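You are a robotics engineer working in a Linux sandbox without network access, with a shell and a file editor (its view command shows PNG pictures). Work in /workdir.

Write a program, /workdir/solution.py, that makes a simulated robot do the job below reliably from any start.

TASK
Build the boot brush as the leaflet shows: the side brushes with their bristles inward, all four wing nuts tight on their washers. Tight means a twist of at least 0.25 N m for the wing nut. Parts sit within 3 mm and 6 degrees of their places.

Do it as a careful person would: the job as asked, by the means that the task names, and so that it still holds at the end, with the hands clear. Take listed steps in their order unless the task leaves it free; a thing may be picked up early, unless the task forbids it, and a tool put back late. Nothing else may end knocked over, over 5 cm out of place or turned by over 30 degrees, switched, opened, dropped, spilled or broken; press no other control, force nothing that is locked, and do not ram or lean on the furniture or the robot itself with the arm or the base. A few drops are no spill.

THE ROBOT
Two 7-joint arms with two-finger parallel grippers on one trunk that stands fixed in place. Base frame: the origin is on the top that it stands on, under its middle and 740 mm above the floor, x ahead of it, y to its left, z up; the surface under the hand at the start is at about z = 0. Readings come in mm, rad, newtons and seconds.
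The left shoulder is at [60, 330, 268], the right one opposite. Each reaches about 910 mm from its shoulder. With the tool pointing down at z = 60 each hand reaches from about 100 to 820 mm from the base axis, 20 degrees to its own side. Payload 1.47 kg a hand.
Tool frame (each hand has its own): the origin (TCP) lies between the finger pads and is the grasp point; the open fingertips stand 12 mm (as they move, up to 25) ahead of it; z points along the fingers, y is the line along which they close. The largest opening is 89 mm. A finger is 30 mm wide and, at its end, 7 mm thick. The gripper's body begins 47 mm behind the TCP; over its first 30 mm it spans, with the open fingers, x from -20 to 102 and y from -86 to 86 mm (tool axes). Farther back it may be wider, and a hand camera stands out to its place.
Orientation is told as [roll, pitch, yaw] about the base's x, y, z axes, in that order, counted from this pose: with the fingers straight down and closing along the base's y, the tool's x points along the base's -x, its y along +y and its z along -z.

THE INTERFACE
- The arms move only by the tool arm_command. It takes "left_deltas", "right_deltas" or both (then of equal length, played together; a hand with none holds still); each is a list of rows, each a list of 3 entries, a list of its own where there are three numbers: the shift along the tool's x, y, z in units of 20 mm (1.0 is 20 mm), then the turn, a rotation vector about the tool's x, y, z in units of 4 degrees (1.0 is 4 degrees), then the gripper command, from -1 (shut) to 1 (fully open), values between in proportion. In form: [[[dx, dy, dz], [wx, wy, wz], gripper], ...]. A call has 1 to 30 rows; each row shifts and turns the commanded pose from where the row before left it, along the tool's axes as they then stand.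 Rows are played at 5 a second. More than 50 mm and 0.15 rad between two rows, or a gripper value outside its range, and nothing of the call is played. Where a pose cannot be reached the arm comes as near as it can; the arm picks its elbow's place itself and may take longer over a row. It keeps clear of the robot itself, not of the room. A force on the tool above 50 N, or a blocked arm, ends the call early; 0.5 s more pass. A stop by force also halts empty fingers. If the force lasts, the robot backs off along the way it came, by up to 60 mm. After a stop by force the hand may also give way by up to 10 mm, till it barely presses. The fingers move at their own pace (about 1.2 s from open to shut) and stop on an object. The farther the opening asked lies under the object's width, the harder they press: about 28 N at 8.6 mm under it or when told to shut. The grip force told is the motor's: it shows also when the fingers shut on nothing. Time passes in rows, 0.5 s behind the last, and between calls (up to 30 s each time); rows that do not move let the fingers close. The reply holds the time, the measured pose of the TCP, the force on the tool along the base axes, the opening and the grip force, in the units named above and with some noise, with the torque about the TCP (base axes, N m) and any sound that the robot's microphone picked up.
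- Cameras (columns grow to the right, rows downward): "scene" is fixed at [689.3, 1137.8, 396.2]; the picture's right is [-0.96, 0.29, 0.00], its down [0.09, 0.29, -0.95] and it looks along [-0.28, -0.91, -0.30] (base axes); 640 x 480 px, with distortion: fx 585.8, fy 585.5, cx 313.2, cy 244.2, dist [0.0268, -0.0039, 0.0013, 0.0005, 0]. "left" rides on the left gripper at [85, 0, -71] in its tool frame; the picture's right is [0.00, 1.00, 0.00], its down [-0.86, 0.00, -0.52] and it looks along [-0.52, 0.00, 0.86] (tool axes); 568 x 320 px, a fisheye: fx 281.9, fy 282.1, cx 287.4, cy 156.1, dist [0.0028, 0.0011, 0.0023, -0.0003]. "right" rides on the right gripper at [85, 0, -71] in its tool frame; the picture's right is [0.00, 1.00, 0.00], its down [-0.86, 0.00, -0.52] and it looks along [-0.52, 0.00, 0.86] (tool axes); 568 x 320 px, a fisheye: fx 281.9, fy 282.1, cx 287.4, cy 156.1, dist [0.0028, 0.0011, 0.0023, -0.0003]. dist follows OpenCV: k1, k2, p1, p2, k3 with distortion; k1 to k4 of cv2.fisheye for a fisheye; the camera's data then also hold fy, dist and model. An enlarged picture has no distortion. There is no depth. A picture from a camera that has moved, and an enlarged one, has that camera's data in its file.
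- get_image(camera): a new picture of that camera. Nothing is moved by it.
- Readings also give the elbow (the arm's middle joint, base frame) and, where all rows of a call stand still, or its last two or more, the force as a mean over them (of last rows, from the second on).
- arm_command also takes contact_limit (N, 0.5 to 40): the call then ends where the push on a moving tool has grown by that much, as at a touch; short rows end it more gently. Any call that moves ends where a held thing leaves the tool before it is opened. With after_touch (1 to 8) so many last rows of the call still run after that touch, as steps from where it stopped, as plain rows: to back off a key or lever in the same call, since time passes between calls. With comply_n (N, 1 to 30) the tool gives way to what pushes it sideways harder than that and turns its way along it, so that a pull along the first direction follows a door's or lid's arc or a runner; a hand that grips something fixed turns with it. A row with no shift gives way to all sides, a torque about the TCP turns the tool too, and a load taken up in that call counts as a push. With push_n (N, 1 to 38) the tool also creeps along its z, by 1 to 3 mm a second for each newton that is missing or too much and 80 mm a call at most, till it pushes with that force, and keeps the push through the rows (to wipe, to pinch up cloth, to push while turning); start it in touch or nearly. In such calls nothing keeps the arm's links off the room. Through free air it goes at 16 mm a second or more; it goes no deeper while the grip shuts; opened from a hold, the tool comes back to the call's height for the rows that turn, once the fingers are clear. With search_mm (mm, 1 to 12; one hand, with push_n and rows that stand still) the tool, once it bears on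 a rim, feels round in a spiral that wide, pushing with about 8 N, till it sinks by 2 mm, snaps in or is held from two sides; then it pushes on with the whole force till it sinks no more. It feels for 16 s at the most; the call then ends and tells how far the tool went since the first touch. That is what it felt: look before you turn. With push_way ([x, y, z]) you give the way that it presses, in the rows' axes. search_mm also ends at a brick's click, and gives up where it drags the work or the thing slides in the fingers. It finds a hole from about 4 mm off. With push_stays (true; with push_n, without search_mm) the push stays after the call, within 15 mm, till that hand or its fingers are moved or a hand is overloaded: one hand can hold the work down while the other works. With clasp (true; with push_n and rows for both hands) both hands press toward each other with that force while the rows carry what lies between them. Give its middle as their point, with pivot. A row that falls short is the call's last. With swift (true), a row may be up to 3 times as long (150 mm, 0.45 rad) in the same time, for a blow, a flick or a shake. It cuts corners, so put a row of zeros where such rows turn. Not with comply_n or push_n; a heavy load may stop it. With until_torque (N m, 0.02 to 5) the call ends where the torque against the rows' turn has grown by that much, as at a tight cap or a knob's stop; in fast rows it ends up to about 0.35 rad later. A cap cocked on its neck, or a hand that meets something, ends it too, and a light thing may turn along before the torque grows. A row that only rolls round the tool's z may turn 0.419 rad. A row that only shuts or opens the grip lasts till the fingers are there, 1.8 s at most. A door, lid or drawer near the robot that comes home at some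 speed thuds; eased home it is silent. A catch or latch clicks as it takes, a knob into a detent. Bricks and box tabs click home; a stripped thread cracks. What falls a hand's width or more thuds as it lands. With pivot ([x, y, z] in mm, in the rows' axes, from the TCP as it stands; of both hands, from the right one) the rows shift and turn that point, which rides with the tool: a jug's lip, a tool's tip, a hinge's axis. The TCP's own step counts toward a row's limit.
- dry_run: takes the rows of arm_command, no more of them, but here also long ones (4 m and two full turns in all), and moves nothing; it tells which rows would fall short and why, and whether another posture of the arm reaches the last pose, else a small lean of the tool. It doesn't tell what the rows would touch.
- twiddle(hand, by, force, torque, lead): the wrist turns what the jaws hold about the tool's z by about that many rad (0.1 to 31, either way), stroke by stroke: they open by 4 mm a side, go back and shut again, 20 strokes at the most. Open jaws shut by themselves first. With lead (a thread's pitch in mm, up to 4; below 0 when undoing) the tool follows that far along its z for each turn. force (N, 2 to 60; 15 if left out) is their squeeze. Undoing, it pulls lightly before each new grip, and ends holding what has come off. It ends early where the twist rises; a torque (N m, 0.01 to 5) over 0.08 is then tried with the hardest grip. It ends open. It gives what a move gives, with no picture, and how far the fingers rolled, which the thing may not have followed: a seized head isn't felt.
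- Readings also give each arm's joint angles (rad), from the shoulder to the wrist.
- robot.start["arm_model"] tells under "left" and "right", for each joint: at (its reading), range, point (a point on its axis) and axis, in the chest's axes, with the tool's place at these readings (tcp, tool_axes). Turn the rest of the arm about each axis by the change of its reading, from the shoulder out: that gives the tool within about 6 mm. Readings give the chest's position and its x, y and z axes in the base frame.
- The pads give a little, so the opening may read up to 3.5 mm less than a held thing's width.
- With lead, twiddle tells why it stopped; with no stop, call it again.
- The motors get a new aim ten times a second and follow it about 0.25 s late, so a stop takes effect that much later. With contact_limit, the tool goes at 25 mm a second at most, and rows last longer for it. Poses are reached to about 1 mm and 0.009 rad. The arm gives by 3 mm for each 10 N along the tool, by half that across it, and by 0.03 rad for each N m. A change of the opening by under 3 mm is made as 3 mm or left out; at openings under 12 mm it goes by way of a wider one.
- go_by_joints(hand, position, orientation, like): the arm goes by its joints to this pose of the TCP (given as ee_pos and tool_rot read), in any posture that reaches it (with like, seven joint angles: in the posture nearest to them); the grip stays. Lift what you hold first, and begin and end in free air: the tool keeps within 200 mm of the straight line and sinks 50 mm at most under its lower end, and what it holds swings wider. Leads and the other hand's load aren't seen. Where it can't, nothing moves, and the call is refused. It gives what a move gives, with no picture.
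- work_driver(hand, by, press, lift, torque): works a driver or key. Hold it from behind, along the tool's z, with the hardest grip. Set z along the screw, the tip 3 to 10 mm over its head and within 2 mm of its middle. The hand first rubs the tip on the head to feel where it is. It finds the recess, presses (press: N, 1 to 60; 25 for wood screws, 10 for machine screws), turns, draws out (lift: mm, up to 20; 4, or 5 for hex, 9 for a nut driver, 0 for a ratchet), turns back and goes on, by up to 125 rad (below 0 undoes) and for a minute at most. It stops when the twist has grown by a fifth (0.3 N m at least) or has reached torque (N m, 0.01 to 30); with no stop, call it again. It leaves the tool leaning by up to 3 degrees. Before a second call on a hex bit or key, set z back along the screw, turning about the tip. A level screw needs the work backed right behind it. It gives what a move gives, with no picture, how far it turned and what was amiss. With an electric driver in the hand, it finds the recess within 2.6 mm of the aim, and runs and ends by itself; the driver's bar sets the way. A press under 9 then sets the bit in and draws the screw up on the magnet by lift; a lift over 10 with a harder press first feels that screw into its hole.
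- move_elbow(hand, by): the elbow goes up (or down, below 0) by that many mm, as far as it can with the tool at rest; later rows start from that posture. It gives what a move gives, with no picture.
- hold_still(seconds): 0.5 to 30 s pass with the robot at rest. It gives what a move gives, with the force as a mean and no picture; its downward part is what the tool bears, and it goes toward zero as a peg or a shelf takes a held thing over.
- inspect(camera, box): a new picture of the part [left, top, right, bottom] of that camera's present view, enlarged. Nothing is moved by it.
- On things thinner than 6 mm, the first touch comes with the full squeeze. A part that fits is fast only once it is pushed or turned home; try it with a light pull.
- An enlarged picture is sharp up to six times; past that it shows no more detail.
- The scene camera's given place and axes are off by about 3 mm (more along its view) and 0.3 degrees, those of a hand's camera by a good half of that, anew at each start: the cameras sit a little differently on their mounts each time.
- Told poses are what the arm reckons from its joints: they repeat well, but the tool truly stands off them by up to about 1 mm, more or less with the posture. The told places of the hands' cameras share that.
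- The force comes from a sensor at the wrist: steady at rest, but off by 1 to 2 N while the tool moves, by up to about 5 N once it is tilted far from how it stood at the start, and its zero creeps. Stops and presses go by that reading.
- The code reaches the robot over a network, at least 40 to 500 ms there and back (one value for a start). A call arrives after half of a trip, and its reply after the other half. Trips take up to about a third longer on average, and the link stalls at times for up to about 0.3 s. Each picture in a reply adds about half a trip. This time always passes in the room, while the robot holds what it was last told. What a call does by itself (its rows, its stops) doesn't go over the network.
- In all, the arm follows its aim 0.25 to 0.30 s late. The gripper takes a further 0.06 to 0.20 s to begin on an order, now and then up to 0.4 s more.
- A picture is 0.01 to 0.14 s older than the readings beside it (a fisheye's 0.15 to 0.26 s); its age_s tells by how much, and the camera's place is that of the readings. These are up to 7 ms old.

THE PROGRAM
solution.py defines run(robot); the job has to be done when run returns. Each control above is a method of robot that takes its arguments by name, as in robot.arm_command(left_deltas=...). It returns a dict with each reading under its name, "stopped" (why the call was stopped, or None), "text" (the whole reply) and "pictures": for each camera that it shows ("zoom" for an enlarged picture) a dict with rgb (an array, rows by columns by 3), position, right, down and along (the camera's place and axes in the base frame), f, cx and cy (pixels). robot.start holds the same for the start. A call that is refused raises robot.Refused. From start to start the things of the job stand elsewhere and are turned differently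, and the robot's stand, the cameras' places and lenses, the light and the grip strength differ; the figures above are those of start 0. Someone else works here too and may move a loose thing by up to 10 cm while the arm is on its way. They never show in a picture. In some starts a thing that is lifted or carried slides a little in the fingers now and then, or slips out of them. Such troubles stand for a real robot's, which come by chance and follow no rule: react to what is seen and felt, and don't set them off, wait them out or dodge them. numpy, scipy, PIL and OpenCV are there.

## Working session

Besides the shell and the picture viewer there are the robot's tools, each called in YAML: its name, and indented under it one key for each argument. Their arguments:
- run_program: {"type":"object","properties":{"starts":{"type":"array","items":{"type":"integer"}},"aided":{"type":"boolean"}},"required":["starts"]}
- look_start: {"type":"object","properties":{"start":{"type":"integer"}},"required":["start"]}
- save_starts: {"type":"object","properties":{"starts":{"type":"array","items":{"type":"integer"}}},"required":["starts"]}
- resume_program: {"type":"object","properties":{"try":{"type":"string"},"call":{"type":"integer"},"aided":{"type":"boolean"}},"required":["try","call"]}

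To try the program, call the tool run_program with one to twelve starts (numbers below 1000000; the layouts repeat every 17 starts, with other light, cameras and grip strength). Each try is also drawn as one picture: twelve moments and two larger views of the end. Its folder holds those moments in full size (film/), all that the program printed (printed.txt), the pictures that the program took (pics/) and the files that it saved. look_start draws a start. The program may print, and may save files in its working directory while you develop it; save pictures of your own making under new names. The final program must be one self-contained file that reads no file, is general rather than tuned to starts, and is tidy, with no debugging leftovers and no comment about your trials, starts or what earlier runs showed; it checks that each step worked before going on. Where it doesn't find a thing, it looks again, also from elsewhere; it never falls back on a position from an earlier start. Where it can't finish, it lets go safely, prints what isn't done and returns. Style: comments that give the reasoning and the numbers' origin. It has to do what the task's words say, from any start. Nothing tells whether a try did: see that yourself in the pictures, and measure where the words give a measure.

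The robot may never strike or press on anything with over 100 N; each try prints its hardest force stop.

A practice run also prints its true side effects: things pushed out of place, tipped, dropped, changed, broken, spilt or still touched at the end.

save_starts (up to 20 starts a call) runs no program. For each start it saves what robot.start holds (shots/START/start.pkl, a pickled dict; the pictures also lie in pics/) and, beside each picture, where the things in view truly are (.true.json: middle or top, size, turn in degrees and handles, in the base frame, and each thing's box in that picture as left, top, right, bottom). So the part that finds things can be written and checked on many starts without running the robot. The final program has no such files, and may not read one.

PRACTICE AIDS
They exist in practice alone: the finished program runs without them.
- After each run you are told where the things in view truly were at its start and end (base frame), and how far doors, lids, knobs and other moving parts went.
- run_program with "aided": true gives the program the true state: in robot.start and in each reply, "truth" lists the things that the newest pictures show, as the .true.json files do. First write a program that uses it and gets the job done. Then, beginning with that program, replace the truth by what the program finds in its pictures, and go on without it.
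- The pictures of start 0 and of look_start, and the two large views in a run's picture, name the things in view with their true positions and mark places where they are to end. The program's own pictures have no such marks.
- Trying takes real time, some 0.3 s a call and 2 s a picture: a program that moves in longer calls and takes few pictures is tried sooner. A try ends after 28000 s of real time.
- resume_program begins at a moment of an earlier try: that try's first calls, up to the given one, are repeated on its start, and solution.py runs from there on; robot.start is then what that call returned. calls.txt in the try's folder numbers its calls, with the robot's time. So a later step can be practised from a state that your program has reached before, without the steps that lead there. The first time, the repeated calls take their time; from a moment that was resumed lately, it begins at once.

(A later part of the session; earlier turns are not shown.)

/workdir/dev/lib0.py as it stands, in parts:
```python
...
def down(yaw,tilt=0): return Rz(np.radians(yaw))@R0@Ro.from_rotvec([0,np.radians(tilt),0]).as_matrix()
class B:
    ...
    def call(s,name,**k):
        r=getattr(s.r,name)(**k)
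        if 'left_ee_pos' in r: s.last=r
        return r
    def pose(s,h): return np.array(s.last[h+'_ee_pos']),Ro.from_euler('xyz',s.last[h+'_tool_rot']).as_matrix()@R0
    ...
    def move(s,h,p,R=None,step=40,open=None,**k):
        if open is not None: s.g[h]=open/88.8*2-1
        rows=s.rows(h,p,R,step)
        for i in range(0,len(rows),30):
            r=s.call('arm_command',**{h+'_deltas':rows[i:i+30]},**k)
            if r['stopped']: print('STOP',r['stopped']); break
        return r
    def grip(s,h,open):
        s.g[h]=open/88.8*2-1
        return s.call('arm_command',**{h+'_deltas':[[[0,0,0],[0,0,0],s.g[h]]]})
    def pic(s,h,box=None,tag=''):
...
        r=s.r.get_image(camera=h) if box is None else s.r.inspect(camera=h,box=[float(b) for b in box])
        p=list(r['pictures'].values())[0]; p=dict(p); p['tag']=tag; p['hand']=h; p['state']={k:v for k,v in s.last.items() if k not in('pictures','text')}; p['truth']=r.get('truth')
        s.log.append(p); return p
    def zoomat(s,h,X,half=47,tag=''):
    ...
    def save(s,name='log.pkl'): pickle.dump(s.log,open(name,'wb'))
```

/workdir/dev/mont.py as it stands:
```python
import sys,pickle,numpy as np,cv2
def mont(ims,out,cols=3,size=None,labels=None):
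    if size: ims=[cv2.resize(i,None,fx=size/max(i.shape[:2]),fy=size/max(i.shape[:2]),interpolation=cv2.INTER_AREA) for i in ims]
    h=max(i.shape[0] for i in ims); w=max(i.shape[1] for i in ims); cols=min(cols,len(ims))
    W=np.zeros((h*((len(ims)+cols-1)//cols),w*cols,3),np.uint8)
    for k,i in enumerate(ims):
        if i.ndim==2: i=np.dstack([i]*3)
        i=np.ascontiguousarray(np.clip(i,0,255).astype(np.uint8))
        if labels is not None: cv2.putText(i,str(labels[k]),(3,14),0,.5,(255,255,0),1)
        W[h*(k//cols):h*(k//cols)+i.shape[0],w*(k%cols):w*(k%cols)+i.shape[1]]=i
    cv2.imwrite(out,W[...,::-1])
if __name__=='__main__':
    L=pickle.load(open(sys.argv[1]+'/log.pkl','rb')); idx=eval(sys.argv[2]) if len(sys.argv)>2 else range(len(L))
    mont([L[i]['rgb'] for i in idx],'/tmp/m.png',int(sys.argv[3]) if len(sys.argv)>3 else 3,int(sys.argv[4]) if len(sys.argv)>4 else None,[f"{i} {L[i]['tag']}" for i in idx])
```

```bash
cd /workdir; python3 - <<'E'
s=open('dev/lib0.py').read()
s=s.replace("""    def pic(s,h,box=None,tag=''):
""","""    def pic(s,h,box=None,tag=''):
        if box is not None:
            W,H=(640,480) if h=='scene' else (568,320)
            box=np.array(box,float)
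            for i,m in((0,W),(1,H)):
                box[[i,i+2]]+=max(0,-box[i])-max(0,box[i+2]-m)
            box=np.clip(box,0,[W,H,W,H])
""")
open('dev/lib0.py','w').write(s)
E
cat dev/lib0.py /tmp/e.py > solution.py; tail -40 solution.py | head -12
```

```text
        p,R=s.pose(h); d=R.T@(np.array(X)-p)-[85,0,-71]
        x,y,z=d@[0,1,0],d@[-.8566,0,-.516],d@[-.516,0,.8566]
        r=np.hypot(x,y); th=np.arctan2(r,z); u,v=287.4+282*th*x/r,156.1+282*th*y/r
        return s.pic(h,[u-half,v-half,u+half,v+half],tag)
    def show(s,h,tag=''):
        r=s.last; print(tag,r['time_s'],r[h+'_ee_pos'],r[h+'_tool_rot'],'F',r[h+'_wrist_force'],'T',r[h+'_torque'],'op',r[h+'_opening'],r[h+'_gripper_force'],'q',r[h+'_joint angles'],r['stopped'])
    def save(s,name='log.pkl'): pickle.dump(s.log,open(name,'wb'))
def run(robot):
    b=B(robot)
    try:
        b.move('right',[330,-250,350],down(0))
        P=np.array([450,680,200.])
```

run_program:
  starts: [0]
  aided: true

```text
start 0: the program ran to its end; ended at 85 s after 65 calls; force stops 0; side effects: none; picture: runs/006_start0/film.png
truly, at the start (base frame, mm): boot brush base middle [407.0, 230.0, 66.0], turned -135.0 degrees; sole brush middle [540.0, 398.0, 22.0], turned -136.0 degrees; mud scraper middle [571.0, 452.0, 20.0], turned -132.0 degrees; side brush middle [701.0, 326.0, 25.0], turned 46.0 degrees; sole brush middle [249.0, 109.0, 22.0], turned -129.0 degrees; mud scraper middle [117.0, 125.0, 20.0], turned -133.0 degrees; side brush middle [317.0, -91.0, 25.0], turned 41.0 degrees; green spacer middle [587.0, 189.0, 18.0], turned -129.0 degrees; thick washer middle [506.0, 547.0, 4.0], turned -132.0 degrees; green spacer middle [626.0, 331.0, 18.0], turned -157.0 degrees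; thick washer middle [606.0, 528.0, 4.0], turned -127.0 degrees; green spacer middle [435.0, 40.0, 18.0], turned -122.0 degrees; thick washer middle [107.0, 50.0, 4.0], turned -125.0 degrees; green spacer middle [281.0, -5.0, 18.0], turned -111.0 degrees; thick washer middle [145.0, 172.0, 4.0], turned -157.0 degrees; wing nut middle [708.0, 455.0, 11.0], turned -122.0 degrees
truly, at the end (base frame, mm): boot brush base middle [407.0, 230.0, 66.0], turned -135.0 degrees; sole brush middle [540.0, 398.0, 22.0], turned -136.0 degrees; mud scraper middle [571.0, 452.0, 20.0], turned -132.0 degrees; side brush middle [701.0, 326.0, 25.0], turned 46.0 degrees; sole brush middle [249.0, 109.0, 22.0], turned -129.0 degrees; mud scraper middle [117.0, 125.0, 20.0], turned -133.0 degrees; side brush middle [317.0, -91.0, 25.0], turned 41.0 degrees; green spacer middle [587.0, 189.0, 18.0], turned -129.0 degrees; thick washer middle [506.0, 547.0, 4.0], turned -132.0 degrees; green spacer middle [626.0, 331.0, 18.0], turned -157.0 degrees; thick washer middle [606.0, 528.0, 4.0], turned -127.0 degrees; green spacer middle [435.0, 40.0, 18.0], turned -122.0 degrees; thick washer middle [107.0, 50.0, 4.0], turned -125.0 degrees; green spacer middle [281.0, -5.0, 18.0], turned -111.0 degrees; thick washer middle [145.0, 172.0, 4.0], turned -157.0 degrees; wing nut middle [708.0, 455.0, 11.0], turned -122.0 degrees
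e now lies on the row's line, as far along as the tool got
25 52.4 [449.9, 680.3, 25.3] [-0.002, 0.005, -1.869] F [-0.1, 0.0, 0.4] T [-0.01, 0.03, 0.02] op 24.8 0.2 q [-0.983, 0.501, 0.26, 2.023, -0.215, 0.641, 0.691] stopped in row 10 (left hand): the force on the tool changed by as much as was asked; the commanded pose now lies on the row's line, as far along as the tool got
25 53.5 [449.9, 680.3, 25.3] [-0.002, 0.005, -1.869] F [-0.1, 0.0, 0.1] T [-0.02, 0.01, 0.01] op 24.8 0.0 q [-0.983, 0.501, 0.258, 2.023, -0.216, 0.641, 0.693] None
STOP stopped in row 10 (left hand): the force on the tool changed by as much as was asked; the commanded pose now lies on the row's line, as far along as the tool got
10 59.5 [450.1, 680.2, 25.2] [-0.002, -0.004, -1.86] F [-0.3, -0.2, 0.4] T [0.0, -0.01, 0.02] op 10.0 0.0 q [-0.981, 0.504, 0.257, 2.014, -0.206, 0.651, 0.691] stopped in row 10 (left hand): the force on the tool changed by as much as was asked; the commanded pose now lies on the row's line, as far along as the tool got
10 60.7 [450.1, 680.2, 25.2] [-0.002, -0.004, -1.86] F [-0.3, 0.0, 0.3] T [-0.02, -0.02, 0.01] op 10.0 0.0 q [-0.981, 0.504, 0.257, 2.014, -0.206, 0.651, 0.691] None
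STOP stopped in row 11 (left hand): the force on the tool changed by as much as was asked; the commanded pose now lies on the row's line, as far along as the tool got
0 66.7 [450.0, 679.9, 24.5] [-0.003, -0.003, -1.869] F [-0.3, -0.4, 0.5] T [0.02, -0.02, 0.01] op 0.0 22.6 q [-0.977, 0.504, 0.255, 2.016, -0.204, 0.648, 0.682] stopped in row 11 (left hand): the force on the tool changed by as much as was asked; the commanded pose now lies on the row's line, as far along as the tool got
0 67.9 [450.1, 679.9, 24.5] [-0.002, -0.003, -1.869] F [-0.3, -0.3, 0.3] T [0.02, -0.01, 0.0] op 0.0 22.6 q [-0.977, 0.506, 0.255, 2.016, -0.204, 0.648, 0.682] None
 78.0 [707.2, 456.5, 101.4] [0.003, 0.004, -2.356] F [-0.2, 0.0, 0.0] T [-0.01, -0.02, 0.0] op 88.8 0.1 q [-0.454, 0.819, 0.398, 1.271, -0.321, 1.11, 0.756] None
 80.1 [708.6, 452.5, 57.9] [0.002, 0.0, -2.358] F [-0.3, -0.1, -0.2] T [-0.01, -0.04, 0.01] op 88.8 0.1 q [-0.436, 0.881, 0.375, 1.288, -0.333, 1.033, 0.768] None
 83.6 [708.0, 456.2, 60.8] [-0.007, 0.005, -0.778] F [-0.1, -0.1, -0.1] T [0.0, 0.0, 0.0] op 88.8 0.0 q [-0.262, 0.85, 0.103, 1.278, -0.091, 1.028, 2.217] None
 84.9 [708.2, 454.6, 100.5] [0.007, 0.0, -0.789] F [0.0, 0.1, 0.3] T [-0.01, 0.01, 0.01] op 88.8 0.1 q [-0.257, 0.785, 0.101, 1.276, -0.086, 1.079, 2.208] None
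```

```bash
cd /workdir; cut -c1-175 runs/006_start0/printed.txt | grep -v STOP; python3 dev/mont.py runs/006_start0 "[0,1,2,3,5,11,6,12,13,14,15,16]" 4 480
```

```text
 7.7 [449.3, 680.9, 199.8] [0.002, -0.001, -0.295] F [-0.1, 0.0, 0.2] T [0.01, 0.0, 0.01] op 88.8 0.0 q [-0.881, 0.204, 0.161, 1.873, -0.035, 1.063, 2.14] None
 13.1 [449.9, 680.4, 199.7] [0.002, -0.002, -1.873] F [0.0, 0.0, 0.0] T [0.01, 0.01, 0.01] op 19.6 0.0 q [-1.047, 0.216, 0.34, 1.871, -0.079, 1.068, 0.593] None
0 14.7 [449.9, 680.4, 199.7] [0.001, -0.001, -1.869] F [-0.1, 0.0, -0.1] T [0.01, -0.01, 0.01] op 0.0 22.4 q [-1.045, 0.215, 0.339, 1.871, -0.079, 1.068, 0.597] None
20 16.6 [449.9, 680.4, 199.6] [0.001, -0.001, -1.869] F [-0.1, 0.0, 0.0] T [0.0, -0.01, 0.0] op 20.0 0.1 q [-1.045, 0.215, 0.339, 1.871, -0.079, 1.068, 0.597] None
40 18.4 [449.9, 680.4, 199.6] [0.001, -0.001, -1.869] F [-0.1, 0.0, 0.1] T [0.0, 0.0, 0.0] op 40.0 0.1 q [-1.045, 0.215, 0.339, 1.871, -0.079, 1.068, 0.597] None
60 20.2 [449.9, 680.4, 199.5] [0.001, -0.001, -1.869] F [0.0, 0.0, 0.0] T [0.01, 0.0, 0.01] op 60.0 0.0 q [-1.045, 0.216, 0.339, 1.871, -0.079, 1.068, 0.597] None
88.8 22.2 [449.9, 680.4, 199.5] [0.001, -0.001, -1.869] F [-0.1, 0.0, 0.0] T [0.0, -0.01, 0.0] op 88.8 0.1 q [-1.045, 0.216, 0.339, 1.871, -0.079, 1.068, 0.597] None
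88.8 30.4 [449.8, 679.3, 12.4] [0.0, 0.0, -1.869] F [0.1, 0.1, 0.4] T [-0.02, 0.01, 0.03] op 88.8 0.1 q [-0.993, 0.532, 0.269, 2.021, -0.232, 0.618, 0.703] stopped in row 22 (
88.8 31.6 [449.8, 679.3, 12.4] [0.001, -0.001, -1.869] F [-0.1, 0.0, 0.3] T [-0.01, 0.02, 0.02] op 88.8 0.0 q [-0.993, 0.532, 0.269, 2.021, -0.232, 0.618, 0.703] None
60 38.2 [450.1, 679.9, 21.0] [0.001, 0.0, -1.869] F [-0.3, 0.0, 0.5] T [0.0, 0.0, 0.02] op 60.0 0.3 q [-0.993, 0.513, 0.269, 2.021, -0.22, 0.635, 0.693] stopped in row 14 (lef
60 39.4 [450.1, 679.9, 21.0] [0.001, 0.0, -1.869] F [-0.2, 0.0, 0.3] T [0.01, 0.01, 0.0] op 60.0 0.3 q [-0.993, 0.513, 0.269, 2.021, -0.22, 0.635, 0.693] None
40 45.5 [449.6, 679.7, 24.4] [-0.002, -0.003, -1.869] F [-0.2, -0.1, 0.5] T [0.0, -0.01, 0.01] op 40.0 0.0 q [-0.99, 0.506, 0.265, 2.018, -0.213, 0.648, 0.688] stopped in row 
40 46.6 [449.7, 679.7, 24.4] [-0.004, -0.003, -1.869] F [-0.2, -0.1, 0.4] T [0.02, -0.01, 0.02] op 40.0 0.0 q [-0.99, 0.506, 0.265, 2.018, -0.213, 0.649, 0.688] None
25 52.4 [449.9, 680.3, 25.3] [-0.002, 0.005, -1.869] F [-0.1, 0.0, 0.4] T [-0.01, 0.03, 0.02] op 24.8 0.2 q [-0.983, 0.501, 0.26, 2.023, -0.215, 0.641, 0.691] stopped in row 1
25 53.5 [449.9, 680.3, 25.3] [-0.002, 0.005, -1.869] F [-0.1, 0.0, 0.1] T [-0.02, 0.01, 0.01] op 24.8 0.0 q [-0.983, 0.501, 0.258, 2.023, -0.216, 0.641, 0.693] None
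10 59.5 [450.1, 680.2, 25.2] [-0.002, -0.004, -1.86] F [-0.3, -0.2, 0.4] T [0.0, -0.01, 0.02] op 10.0 0.0 q [-0.981, 0.504, 0.257, 2.014, -0.206, 0.651, 0.691] stopped in row 
10 60.7 [450.1, 680.2, 25.2] [-0.002, -0.004, -1.86] F [-0.3, 0.0, 0.3] T [-0.02, -0.02, 0.01] op 10.0 0.0 q [-0.981, 0.504, 0.257, 2.014, -0.206, 0.651, 0.691] None
0 66.7 [450.0, 679.9, 24.5] [-0.003, -0.003, -1.869] F [-0.3, -0.4, 0.5] T [0.02, -0.02, 0.01] op 0.0 22.6 q [-0.977, 0.504, 0.255, 2.016, -0.204, 0.648, 0.682] stopped in row
0 67.9 [450.1, 679.9, 24.5] [-0.002, -0.003, -1.869] F [-0.3, -0.3, 0.3] T [0.02, -0.01, 0.0] op 0.0 22.6 q [-0.977, 0.506, 0.255, 2.016, -0.204, 0.648, 0.682] None
 78.0 [707.2, 456.5, 101.4] [0.003, 0.004, -2.356] F [-0.2, 0.0, 0.0] T [-0.01, -0.02, 0.0] op 88.8 0.1 q [-0.454, 0.819, 0.398, 1.271, -0.321, 1.11, 0.756] None
 80.1 [708.6, 452.5, 57.9] [0.002, 0.0, -2.358] F [-0.3, -0.1, -0.2] T [-0.01, -0.04, 0.01] op 88.8 0.1 q [-0.436, 0.881, 0.375, 1.288, -0.333, 1.033, 0.768] None
 83.6 [708.0, 456.2, 60.8] [-0.007, 0.005, -0.778] F [-0.1, -0.1, -0.1] T [0.0, 0.0, 0.0] op 88.8 0.0 q [-0.262, 0.85, 0.103, 1.278, -0.091, 1.028, 2.217] None
 84.9 [708.2, 454.6, 100.5] [0.007, 0.0, -0.789] F [0.0, 0.1, 0.3] T [-0.01, 0.01, 0.01] op 88.8 0.1 q [-0.257, 0.785, 0.101, 1.276, -0.086, 1.079, 2.208] None
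```

View /tmp/m.png

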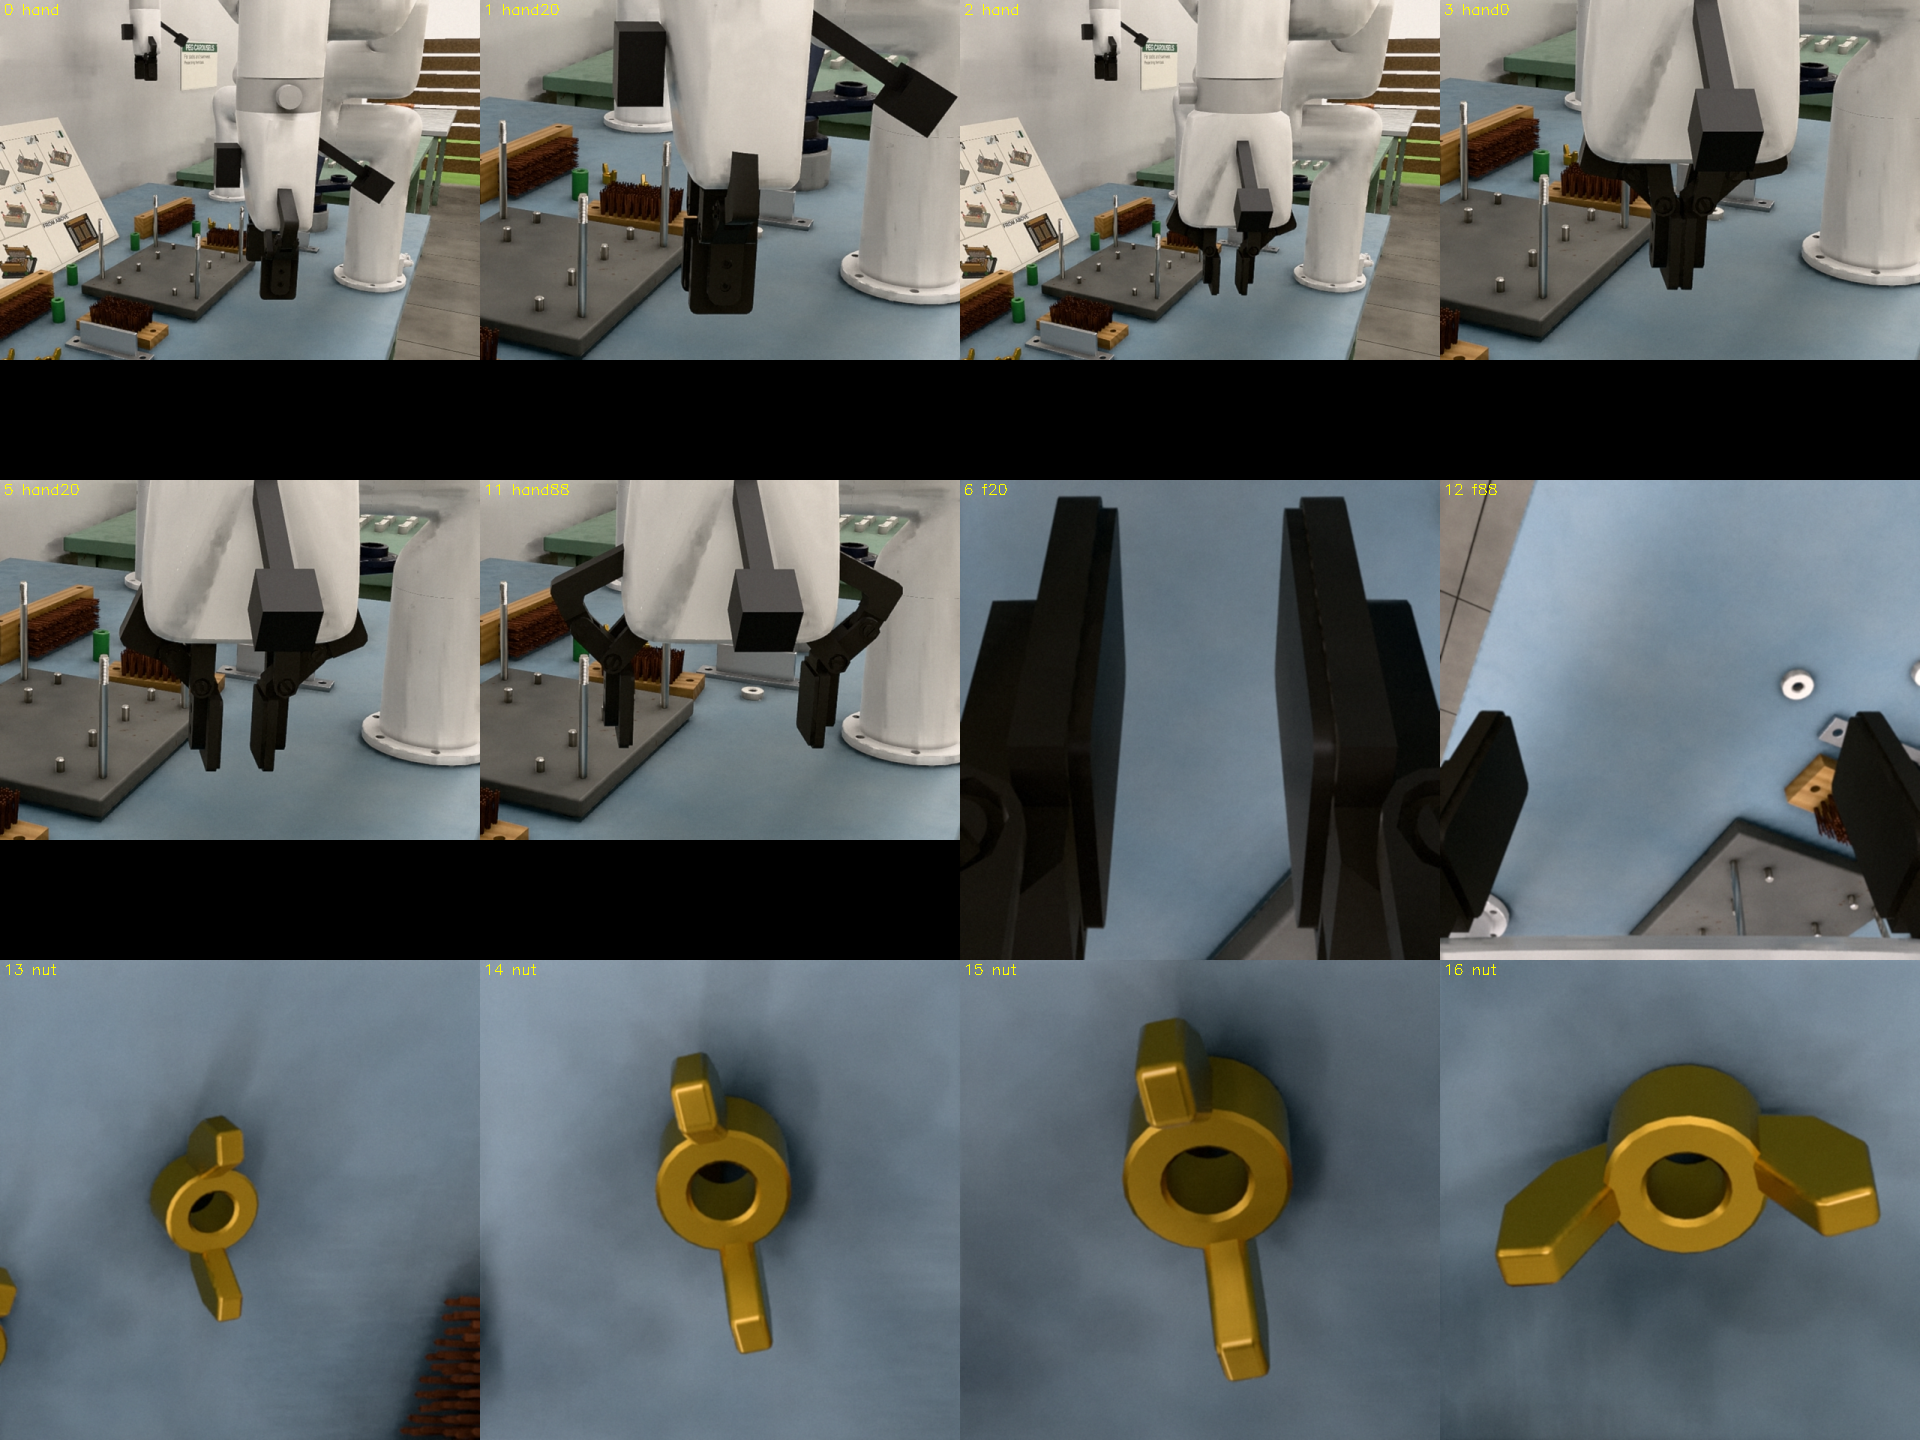

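```bash
cd /workdir; cat > /tmp/e.py <<'E'
def run(robot):
    b=B(robot); h='left'
    cp,cR=b.pose(h)
    def mv(p,R,still=0,step=40,tag='',**k):
        nonlocal cp,cR
        p=np.array(p,float)
        w=Ro.from_matrix(cR.T@R).as_rotvec()
        n=int(max(1,np.ceil(np.linalg.norm(p-cp)/step),np.ceil(np.linalg.norm(w)/.14)))
        rows=[];Rc=cR
        for i in range(n):
            rows.append([list(Rc.T@(p-cp)/n/20),list(np.degrees(w/n)/4),1.]); Rc=Rc@Ro.from_rotvec(w/n).as_matrix()
        rows+=[[[0,0,0],[0,0,0],1.]]*still
        r=b.call('arm_command',left_deltas=rows,**k); cp,cR=p,R
        rep(tag)
    def rep(tag):
        p,R=b.pose(h); print(tag,b.last['time_s'],cp,'err',p-cp,np.degrees(Ro.from_matrix(R@cR.T).as_rotvec()),b.last['left_elbow'])
    b.move('right',[330,-250,350],down(0))
    mv([400,300,250],down(-90),tag='a')
    for i in range(3): mv(cp,cR,tag='still')
    b.call('hold_still',seconds=1); rep('hold')
    mv([470,330,200],down(-150),still=3,tag='b')
    mv(cp,cR,tag='still')
    for i in range(6): mv(cp+[.2,0,0],cR,tag='x+')
    for i in range(6): mv(cp+[0,.2,0],cR,tag='y+')
    for i in range(6): mv(cp+[0,-.2,0],cR,tag='y-')
    for i in range(3): mv(cp+[0,0,-10],cR,step=5,tag='z-')
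    for i in range(3): mv(cp+[0,0,10],cR,step=2,tag='z+')
    for P,y in(([700,450,150],-135),([600,500,150],-90),([400,100,200],-170),([400,380,200],-200),([300,50,150],-200)):
        mv([P[0],P[1],250],down(y),tag='far'); mv(P,down(y),tag='down'); mv(cp,cR,tag='still'); mv(cp,cR,still=3,tag='still')
        r=robot.get_image(camera='left'); c=r['pictures']['left']; p,R=b.pose(h); print('   cam',R.T@(c['position']-p),cR.T@(c['position']-p), np.round(cR.T@c['along'],4), np.round(cR.T@c['right'],4))
    for i in range(6):
        mv(cp,down(-200+(i+1)%2*90),tag='spin')
E
cat dev/lib0.py /tmp/e.py > solution.py
```

```text
(no output)
```

run_program:
  starts: [0]

```text
start 0: the program ran to its end; ended at 90 s after 63 calls; force stops 0; side effects: none; picture: runs/007_start0/film.png
truly, at the start (base frame, mm): boot brush base middle [407.0, 230.0, 66.0], turned -135.0 degrees; sole brush middle [540.0, 398.0, 22.0], turned -136.0 degrees; mud scraper middle [571.0, 452.0, 20.0], turned -132.0 degrees; side brush middle [701.0, 326.0, 25.0], turned 46.0 degrees; sole brush middle [249.0, 109.0, 22.0], turned -129.0 degrees; mud scraper middle [117.0, 125.0, 20.0], turned -133.0 degrees; side brush middle [317.0, -91.0, 25.0], turned 41.0 degrees; green spacer middle [587.0, 189.0, 18.0], turned -129.0 degrees; thick washer middle [506.0, 547.0, 4.0], turned -132.0 degrees; green spacer middle [626.0, 331.0, 18.0], turned -157.0 degrees; thick washer middle [606.0, 528.0, 4.0], turned -127.0 degrees; green spacer middle [435.0, 40.0, 18.0], turned -122.0 degrees; thick washer middle [107.0, 50.0, 4.0], turned -125.0 degrees; green spacer middle [281.0, -5.0, 18.0], turned -111.0 degrees; thick washer middle [145.0, 172.0, 4.0], turned -157.0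 degrees; wing nut middle [708.0, 455.0, 11.0], turned -122.0 degrees
truly, at the end (base frame, mm): boot brush base middle [407.0, 230.0, 66.0], turned -135.0 degrees; sole brush middle [540.0, 398.0, 22.0], turned -136.0 degrees; mud scraper middle [571.0, 452.0, 20.0], turned -132.0 degrees; side brush middle [701.0, 326.0, 25.0], turned 46.0 degrees; sole brush middle [249.0, 109.0, 22.0], turned -129.0 degrees; mud scraper middle [117.0, 125.0, 20.0], turned -133.0 degrees; side brush middle [317.0, -91.0, 25.0], turned 41.0 degrees; green spacer middle [587.0, 189.0, 18.0], turned -129.0 degrees; thick washer middle [506.0, 547.0, 4.0], turned -132.0 degrees; green spacer middle [626.0, 331.0, 18.0], turned -157.0 degrees; thick washer middle [606.0, 528.0, 4.0], turned -127.0 degrees; green spacer middle [435.0, 40.0, 18.0], turned -122.0 degrees; thick washer middle [107.0, 50.0, 4.0], turned -125.0 degrees; green spacer middle [281.0, -5.0, 18.0], turned -111.0 degrees; thick washer middle [145.0, 172.0, 4.0], turned -157.0 degrees; wing nut middle [708.0, 455.0, 11.0], turned -122.0 degrees
r [ 0.1 -0.1  0.4] [0.   0.   0.01] [283.1, 386.0, 456.9]
still 44.4 [700. 450. 150.] err [ 0.1 -0.1  0.3] [0.   0.   0.01] [283.1, 386.0, 456.9]
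   cam [ 84.99   0.58 -72.  ] [ 84.99   0.57 -72.  ] [-0.52  0.    0.86] [0. 1. 0.]
far 46.5 [600. 500. 250.] err [-0.1  0.  -0.7] [ 0.11  0.11 -0.18] [194.9, 371.1, 530.1]
down 47.8 [600. 500. 150.] err [0.6 0.6 0.3] [ 0.11 -0.   -0.13] [214.1, 377.0, 518.0]
still 48.6 [600. 500. 150.] err [0.3 0.5 0.2] [ 0.11 -0.   -0.13] [214.1, 375.8, 519.1]
still 50.1 [600. 500. 150.] err [0.3 0.5 0.1] [ 0.11 -0.   -0.13] [214.1, 375.8, 519.1]
   cam [ 84.84   0.31 -71.83] [ 84.7   0.5 -72. ] [-0.52 -0.    0.86] [-0.  1. -0.]
far 53.4 [400. 100. 250.] err [0.  0.5 0.1] [0.17 0.03 0.  ] [37.9, 314.1, 564.0]
down 54.5 [400. 100. 200.] err [-0.1 -0.2  0. ] [0.09 0.13 0.12] [53.1, 310.1, 565.1]
still 55.4 [400. 100. 200.] err [-0.2  0.2  0.1] [0.09 0.13 0.12] [52.1, 310.0, 565.0]
still 56.9 [400. 100. 200.] err [-0.2  0.2  0.1] [0.09 0.13 0.12] [52.1, 310.0, 565.0]
   cam [ 85.31   0.28 -71.97] [ 85.46   0.24 -71.8 ] [-0.52 -0.    0.86] [0. 1. 0.]
far 59.6 [400. 380. 250.] err [ 0.   1.1 -0.3] [-0.11  0.04 -0.03] [-19.0, 334.1, 555.1]
down 60.7 [400. 380. 200.] err [1.  0.8 0.2] [-0.07  0.15 -0.03] [-4.8, 333.9, 558.1]
still 61.6 [400. 380. 200.] err [0.8 0.7 0.3] [-0.11  0.04 -0.03] [-6.0, 334.1, 558.1]
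still 63.0 [400. 380. 200.] err [0.8 0.7 0.3] [-0.11  0.04 -0.03] [-6.0, 334.1, 558.1]
   cam [ 85.14   0.4  -71.8 ] [ 85.14   0.3  -71.8 ] [-0.52  0.    0.86] [ 0.  1. -0.]
far 66.6 [300.  50. 250.] err [0.1 0.8 1.1] [-0.11  0.04 -0.03] [-19.1, 328.0, 555.0]
down 68.6 [300.  50. 150.] err [-0.5  0.4  0.4] [-0.11  0.04 -0.03] [16.9, 313.9, 562.0]
still 69.5 [300.  50. 150.] err [-0.4  0.4  0.4] [-0.07  0.15 -0.03] [16.9, 313.9, 562.0]
still 70.9 [300.  50. 150.] err [-0.4  0.4  0.4] [-0.11  0.04 -0.03] [16.9, 313.9, 562.0]
   cam [ 85.2    0.27 -72.1 ] [ 85.2    0.17 -72.1 ] [-0.52  0.    0.86] [ 0.  1. -0.]
spin 74.3 [300.  50. 150.] err [ 0.  -0.4  0.8] [ 0.16 -0.06  0.22] [-0.2, 296.0, 558.1]
spin 77.3 [300.  50. 150.] err [-0.2  0.   0.6] [ 0.07 -0.15 -0.37] [17.9, 315.1, 562.0]
spin 80.4 [300.  50. 150.] err [0.2 0.1 0.7] [-0.07  0.15 -0.12] [-1.1, 295.0, 557.1]
spin 83.5 [300.  50. 150.] err [ 0.4 -0.2  0.9] [ 0.07 -0.15 -0.2 ] [18.0, 314.0, 562.2]
spin 86.6 [300.  50. 150.] err [-0.1 -0.5  0.9] [-0.12  0.17  0.11] [0.1, 297.0, 558.0]
spin 89.7 [300.  50. 150.] err [-0.2 -0.6  0.8] [ 0.11 -0.04 -0.2 ] [19.0, 315.0, 563.0]
```

```bash
cd /workdir; cat $(ls -d runs/* | tail -1)/printed.txt
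```

```text
a 6.2 [400. 300. 250.] err [-0.3 -0.3 -0.6] [ 0.17  0.11 -0.13] [-23.1, 282.0, 550.2]
still 7.1 [400. 300. 250.] err [-0.2  0.1 -0.3] [0.11 0.06 0.1 ] [-23.1, 282.0, 550.2]
still 8.0 [400. 300. 250.] err [-0.2  0.1 -0.3] [0.11 0.06 0.1 ] [-23.1, 282.0, 550.2]
still 8.9 [400. 300. 250.] err [-0.2  0.1 -0.3] [0.11 0.06 0.1 ] [-23.1, 282.0, 550.2]
hold 10.5 [400. 300. 250.] err [-0.2  0.1 -0.3] [0.11 0.06 0.1 ] [-23.1, 282.0, 550.2]
b 13.4 [470. 330. 200.] err [0.4 0.1 0.2] [-0.11  0.2   0.17] [65.0, 319.0, 564.9]
still 14.3 [470. 330. 200.] err [0.4 0.1 0.2] [-0.11  0.2   0.17] [65.0, 319.0, 564.9]
x+ 15.2 [470.2 330.  200. ] err [0.2 0.  0.2] [-0.11  0.2   0.17] [65.0, 319.0, 564.9]
x+ 16.1 [470.4 330.  200. ] err [0.  0.  0.2] [-0.11  0.2   0.17] [65.0, 319.0, 564.9]
x+ 16.9 [470.6 330.  200. ] err [-0.2  0.   0.2] [-0.11  0.2   0.17] [65.0, 319.0, 564.9]
x+ 17.8 [470.8 330.  200. ] err [ 0.3 -0.4  0.1] [-0.11  0.2   0.17] [65.9, 319.0, 564.9]
x+ 18.7 [471. 330. 200.] err [ 0.1 -0.3  0.2] [-0.11  0.2   0.17] [65.9, 319.0, 564.9]
x+ 19.5 [471.2 330.  200. ] err [-0.1 -0.4  0.2] [-0.11  0.2   0.17] [65.9, 319.0, 564.9]
y+ 20.4 [471.2 330.2 200. ] err [0.5 0.5 0.2] [-0.11  0.2   0.17] [66.0, 320.0, 565.1]
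y+ 21.3 [471.2 330.4 200. ] err [0.5 0.2 0.3] [-0.11  0.2   0.17] [66.0, 320.0, 565.1]
y+ 22.2 [471.2 330.6 200. ] err [0.5 0.  0.3] [-0.11  0.2   0.17] [66.0, 320.0, 565.1]
y+ 23.1 [471.2 330.8 200. ] err [ 0.5 -0.2  0.3] [-0.11  0.2   0.17] [66.0, 320.0, 565.1]
y+ 23.9 [471.2 331.  200. ] err [ 0.5 -0.4  0.2] [-0.11  0.2   0.17] [66.0, 320.0, 565.1]
y+ 24.8 [471.2 331.2 200. ] err [0.7 0.6 0.2] [-0.11  0.2   0.17] [66.0, 320.0, 565.1]
y- 25.7 [471.2 331.  200. ] err [0.7 0.7 0.2] [-0.11  0.2   0.17] [66.0, 320.0, 565.1]
y- 26.6 [471.2 330.8 200. ] err [ 0.5 -0.3  0. ] [-0.11  0.2   0.17] [66.0, 320.0, 565.1]
y- 27.4 [471.2 330.6 200. ] err [0.5 0.  0. ] [-0.11  0.2   0.17] [66.0, 320.0, 565.1]
y- 28.3 [471.2 330.4 200. ] err [0.5 0.2 0. ] [-0.11  0.2   0.17] [66.0, 320.0, 565.1]
y- 29.2 [471.2 330.2 200. ] err [0.5 0.4 0. ] [-0.11  0.2   0.17] [66.0, 320.0, 565.1]
y- 30.1 [471.2 330.  200. ] err [0.5 0.6 0. ] [-0.11  0.2   0.17] [66.0, 320.0, 565.1]
z- 31.2 [471.2 330.  190. ] err [ 0.3 -0.1  0.2] [-0.11  0.2   0.11] [70.0, 320.1, 564.9]
z- 32.2 [471.2 330.  180. ] err [0.5 0.3 0.5] [-0.11  0.2   0.17] [74.1, 320.9, 565.0]
z- 33.3 [471.2 330.  170. ] err [ 0.6  0.5 -0.1] [-0.11  0.2   0.17] [78.0, 321.8, 565.1]
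z+ 35.0 [471.2 330.  180. ] err [0.7 0.3 0.5] [-0.11  0.2   0.17] [74.1, 321.0, 565.0]
z+ 36.7 [471.2 330.  190. ] err [-0.1  0.3  0.3] [-0.11  0.2   0.17] [69.1, 320.0, 564.9]
z+ 38.4 [471.2 330.  200. ] err [0.3 0.1 0.5] [-0.11  0.2   0.17] [66.0, 319.7, 565.0]
far 40.6 [700. 450. 250.] err [ 0.4  0.1 -1.1] [ 0.16  0.16 -0.1 ] [281.8, 379.0, 461.1]
down 42.0 [700. 450. 150.] err [-0.2  0.1 -0.3] [-0.    0.16  0.01] [283.1, 386.0, 456.9]
still 42.9 [700. 450. 150.] err [ 0.1 -0.1  0.4] [0.   0.   0.01] [283.1, 386.0, 456.9]
still 44.4 [700. 450. 150.] err [ 0.1 -0.1  0.3] [0.   0.   0.01] [283.1, 386.0, 456.9]
   cam [ 84.99   0.58 -72.  ] [ 84.99   0.57 -72.  ] [-0.52  0.    0.86] [0. 1. 0.]
far 46.5 [600. 500. 250.] err [-0.1  0.  -0.7] [ 0.11  0.11 -0.18] [194.9, 371.1, 530.1]
down 47.8 [600. 500. 150.] err [0.6 0.6 0.3] [ 0.11 -0.   -0.13] [214.1, 377.0, 518.0]
still 48.6 [600. 500. 150.] err [0.3 0.5 0.2] [ 0.11 -0.   -0.13] [214.1, 375.8, 519.1]
still 50.1 [600. 500. 150.] err [0.3 0.5 0.1] [ 0.11 -0.   -0.13] [214.1, 375.8, 519.1]
   cam [ 84.84   0.31 -71.83] [ 84.7   0.5 -72. ] [-0.52 -0.    0.86] [-0.  1. -0.]
far 53.4 [400. 100. 250.] err [0.  0.5 0.1] [0.17 0.03 0.  ] [37.9, 314.1, 564.0]
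down 54.5 [400. 100. 200.] err [-0.1 -0.2  0. ] [0.09 0.13 0.12] [53.1, 310.1, 565.1]
still 55.4 [400. 100. 200.] err [-0.2  0.2  0.1] [0.09 0.13 0.12] [52.1, 310.0, 565.0]
still 56.9 [400. 100. 200.] err [-0.2  0.2  0.1] [0.09 0.13 0.12] [52.1, 310.0, 565.0]
   cam [ 85.31   0.28 -71.97] [ 85.46   0.24 -71.8 ] [-0.52 -0.    0.86] [0. 1. 0.]
far 59.6 [400. 380. 250.] err [ 0.   1.1 -0.3] [-0.11  0.04 -0.03] [-19.0, 334.1, 555.1]
down 60.7 [400. 380. 200.] err [1.  0.8 0.2] [-0.07  0.15 -0.03] [-4.8, 333.9, 558.1]
still 61.6 [400. 380. 200.] err [0.8 0.7 0.3] [-0.11  0.04 -0.03] [-6.0, 334.1, 558.1]
still 63.0 [400. 380. 200.] err [0.8 0.7 0.3] [-0.11  0.04 -0.03] [-6.0, 334.1, 558.1]
   cam [ 85.14   0.4  -71.8 ] [ 85.14   0.3  -71.8 ] [-0.52  0.    0.86] [ 0.  1. -0.]
far 66.6 [300.  50. 250.] err [0.1 0.8 1.1] [-0.11  0.04 -0.03] [-19.1, 328.0, 555.0]
down 68.6 [300.  50. 150.] err [-0.5  0.4  0.4] [-0.11  0.04 -0.03] [16.9, 313.9, 562.0]
still 69.5 [300.  50. 150.] err [-0.4  0.4  0.4] [-0.07  0.15 -0.03] [16.9, 313.9, 562.0]
still 70.9 [300.  50. 150.] err [-0.4  0.4  0.4] [-0.11  0.04 -0.03] [16.9, 313.9, 562.0]
   cam [ 85.2    0.27 -72.1 ] [ 85.2    0.17 -72.1 ] [-0.52  0.    0.86] [ 0.  1. -0.]
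spin 74.3 [300.  50. 150.] err [ 0.  -0.4  0.8] [ 0.16 -0.06  0.22] [-0.2, 296.0, 558.1]
spin 77.3 [300.  50. 150.] err [-0.2  0.   0.6] [ 0.07 -0.15 -0.37] [17.9, 315.1, 562.0]
spin 80.4 [300.  50. 150.] err [0.2 0.1 0.7] [-0.07  0.15 -0.12] [-1.1, 295.0, 557.1]
spin 83.5 [300.  50. 150.] err [ 0.4 -0.2  0.9] [ 0.07 -0.15 -0.2 ] [18.0, 314.0, 562.2]
spin 86.6 [300.  50. 150.] err [-0.1 -0.5  0.9] [-0.12  0.17  0.11] [0.1, 297.0, 558.0]
spin 89.7 [300.  50. 150.] err [-0.2 -0.6  0.8] [ 0.11 -0.04 -0.2 ] [19.0, 315.0, 563.0]
```

```bash
cd /workdir; cat > dev/lib1.py <<'E'
def tip(o): return 25.3-52+np.sqrt(52**2-(o/2-9.7)**2)
class H(B):
    def __init__(s,robot):
        B.__init__(s,robot); s.c={h:s.pose(h) for h in('left','right')}
        for h in('left','right'):
            if robot.start[h+'_gripper_force']>5: s.g[h]=-1
    def play(s,h,path,**k):
        cp,cR=s.c[h]; rows=[]; pp=[(cp,cR)]+list(path)
        for (a,A),(p,R) in zip(pp,pp[1:]):
            rows.append([list(A.T@(p-a)/20),list(np.degrees(Ro.from_matrix(A.T@R).as_rotvec())/4),float(np.clip(s.g[h],-1,1))])
        for i in range(0,len(rows),30):
            r=s.call('arm_command',**{h+'_deltas':rows[i:i+30]},**k)
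            if r['stopped']:
                print('STOP',r['stopped'][:110]); m,M=s.pose(h)
                j=np.argmin([np.linalg.norm(p-m)+100*np.linalg.norm(Ro.from_matrix(R.T@M).as_rotvec()) for p,R in pp])
                d=pp[-1][0]-cp; n=np.linalg.norm(d)
                s.c[h]=(cp+d*((m-cp)@d)/n**2 if n>.5 else cp, pp[j][1] if np.allclose(cR,pp[-1][1]) else M); return r
        s.c[h]=pp[-1]
        if any(x in k for x in('push_n','comply_n')): s.c[h]=s.pose(h)
        return r
    def yaw(s,h):
        p,R=s.c[h]; return np.degrees(np.arctan2(-R[0,1],R[1,1]))
    def tilt(s,h):
        p,R=s.c[h]; return np.degrees(np.arcsin(R[2,0]))
    def az(s,h,p): return np.degrees(np.arctan2(p[1]-(330 if h=='left' else -330),p[0]-60))
    def to(s,h,p,yaw=None,tilt=None,step=40,still=0,**k):
        cp,cR=s.c[h]; p=np.array(p,float); y0,t0=s.yaw(h),s.tilt(h)
        y1=y0 if yaw is None else yaw; t1=t0 if tilt is None else tilt
        y0=s.az(h,cp)+(y0-s.az(h,cp))%360; y1=s.az(h,p)+(y1-s.az(h,p))%360
        n=int(max(1,np.ceil(np.linalg.norm(p-cp)/step),np.ceil(np.hypot(y1-y0,t1-t0)/7.5)))
        path=[(cp+(p-cp)*f,down(y0+(y1-y0)*f,t0+(t1-t0)*f)) for f in np.arange(1,n+1)/n]
        return s.play(h,path+[path[-1]]*still,**k)
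    def up(s,h,z,**k): return s.to(h,[*s.c[h][0][:2],z],**k)
    def over(s,h,p,yaw,tilt=0,z=240):
        if s.c[h][0][2]<z-1: s.up(h,z)
        s.to(h,[p[0],p[1],z],yaw,tilt); return s.to(h,p,still=1)
    def things(s,name):
        t=s.r.get_image(camera='scene')['truth']; return [x for x in t if x['name']==name]
    def show(s,h,tag=''):
        r=s.last; print(tag,r['time_s'],r[h+'_ee_pos'],np.array(r[h+'_ee_pos'])-s.c[h][0],'rot',np.degrees(r[h+'_tool_rot']).round(1),'F',r[h+'_wrist_force'],'T',r[h+'_torque'],'op',r[h+'_opening'],r[h+'_gripper_force'],[l for l in r['text'].split('\n') if not l.startswith(('left','right','chest','time_s','stopped in'))])
E
cat > /tmp/e.py <<'E'
C=np.array([407,230,0.]);U=np.array([1,1,0])/2**.5;V=np.array([-1,1,0])/2**.5
def run(robot):
    b=H(robot); h='left'
    def near(name,xy): return min(b.things(name),key=lambda t:np.hypot(t['centre'][0]-xy[0],t['centre'][1]-xy[1]))
    def job(name,xy,yawof,width,z_tip,goal,gyaw,top,zrest,half=60,off=(0,0),tilt=0,drop=0,yaw0=None):
        print('=====',name)
        z=z_tip+tip(width)
        b.grip(h,width+16)
        for k in range(2):
            t=near(name,xy); yaw=t['yaw']+yawof if yaw0 is None else yaw0
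            P=np.array([*t['centre'][:2],z])+down(yaw)@[*off,0]
            if k==0: b.over(h,P+[0,0,55],yaw,tilt)
            else: b.to(h,P+[0,0,55],yaw,still=1)
        b.zoomat(h,t['centre'],half,name+' pre')
        b.to(h,P,step=8,contact_limit=6); b.show(h,'at')
        b.grip(h,0); b.show(h,'grip')
        b.up(h,z+60,step=15,still=3); b.show(h,'lift')
        b.zoomat(h,np.array(t['centre'])+[0,0,60],half,name+' held')
        G=goal+down(gyaw)@[*off,0]
        b.over(h,[G[0],G[1],top+z+5],gyaw,tilt); b.show(h,'over')
        b.zoomat(h,[goal[0],goal[1],top+5],half,name+' over'); b.zoomat('scene',[goal[0],goal[1],top+5],45,name+' over')
        for k in range(6):
            zz=b.c[h][0][2]
            r=b.up(h,max(zrest+z+drop-1,zz-15),step=1.5,contact_limit=10); b.show(h,'ins %.1f'%(b.last[h+'_ee_pos'][2]-z))
            if r['stopped'] or b.c[h][0][2]<zrest+z+drop: break
        if b.last[h+'_ee_pos'][2]-z>top-4:
            r=b.play(h,[b.c[h]]*3,push_n=10,search_mm=4); b.show(h,'search')
            r=b.up(h,zrest+z+drop-1,step=2,contact_limit=15); b.show(h,'ins %.1f'%(b.last[h+'_ee_pos'][2]-z))
        b.zoomat('scene',[goal[0],goal[1],zrest+25],45,name+' in')
        b.grip(h,width+6); b.show(h,'open'); b.up(h,b.c[h][0][2]+70,step=15)
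        b.zoomat(h,[goal[0],goal[1],zrest+15],half,name+' done'); print(near(name,goal))
    try:
        b.to('right',[330,-250,350])
        job('sole brush',(540,398),90,54,3,C+36*U,-45,34,22,140)
        job('mud scraper',(571,452),90,6,18,C+100*U,-45,34,22,140,tilt=20)
        job('green spacer',(626,331),0,20,24,C+95*U+92*V,-135,131,22,yaw0=-135,drop=20)
        job('green spacer',(281,-5),0,20,24,C-95*U+92*V,-135,131,22,yaw0=-135,drop=20)
        job('side brush',(701,326),180,55,25,C+92*V-16.5*V,45+180,131,58,150)
    except robot.Refused as e: print('refused',e)
    b.save()
E
sed -i 's/job(.side brush.,(701,326),180,55,25,C+92\*V-16.5\*V,45+180/job("side brush",(701,326),0,55,25,C+92*V-16.5*V,45+180/' /tmp/e.py
cat dev/lib0.py dev/lib1.py /tmp/e.py > solution.py
```

```text
(no output)
```

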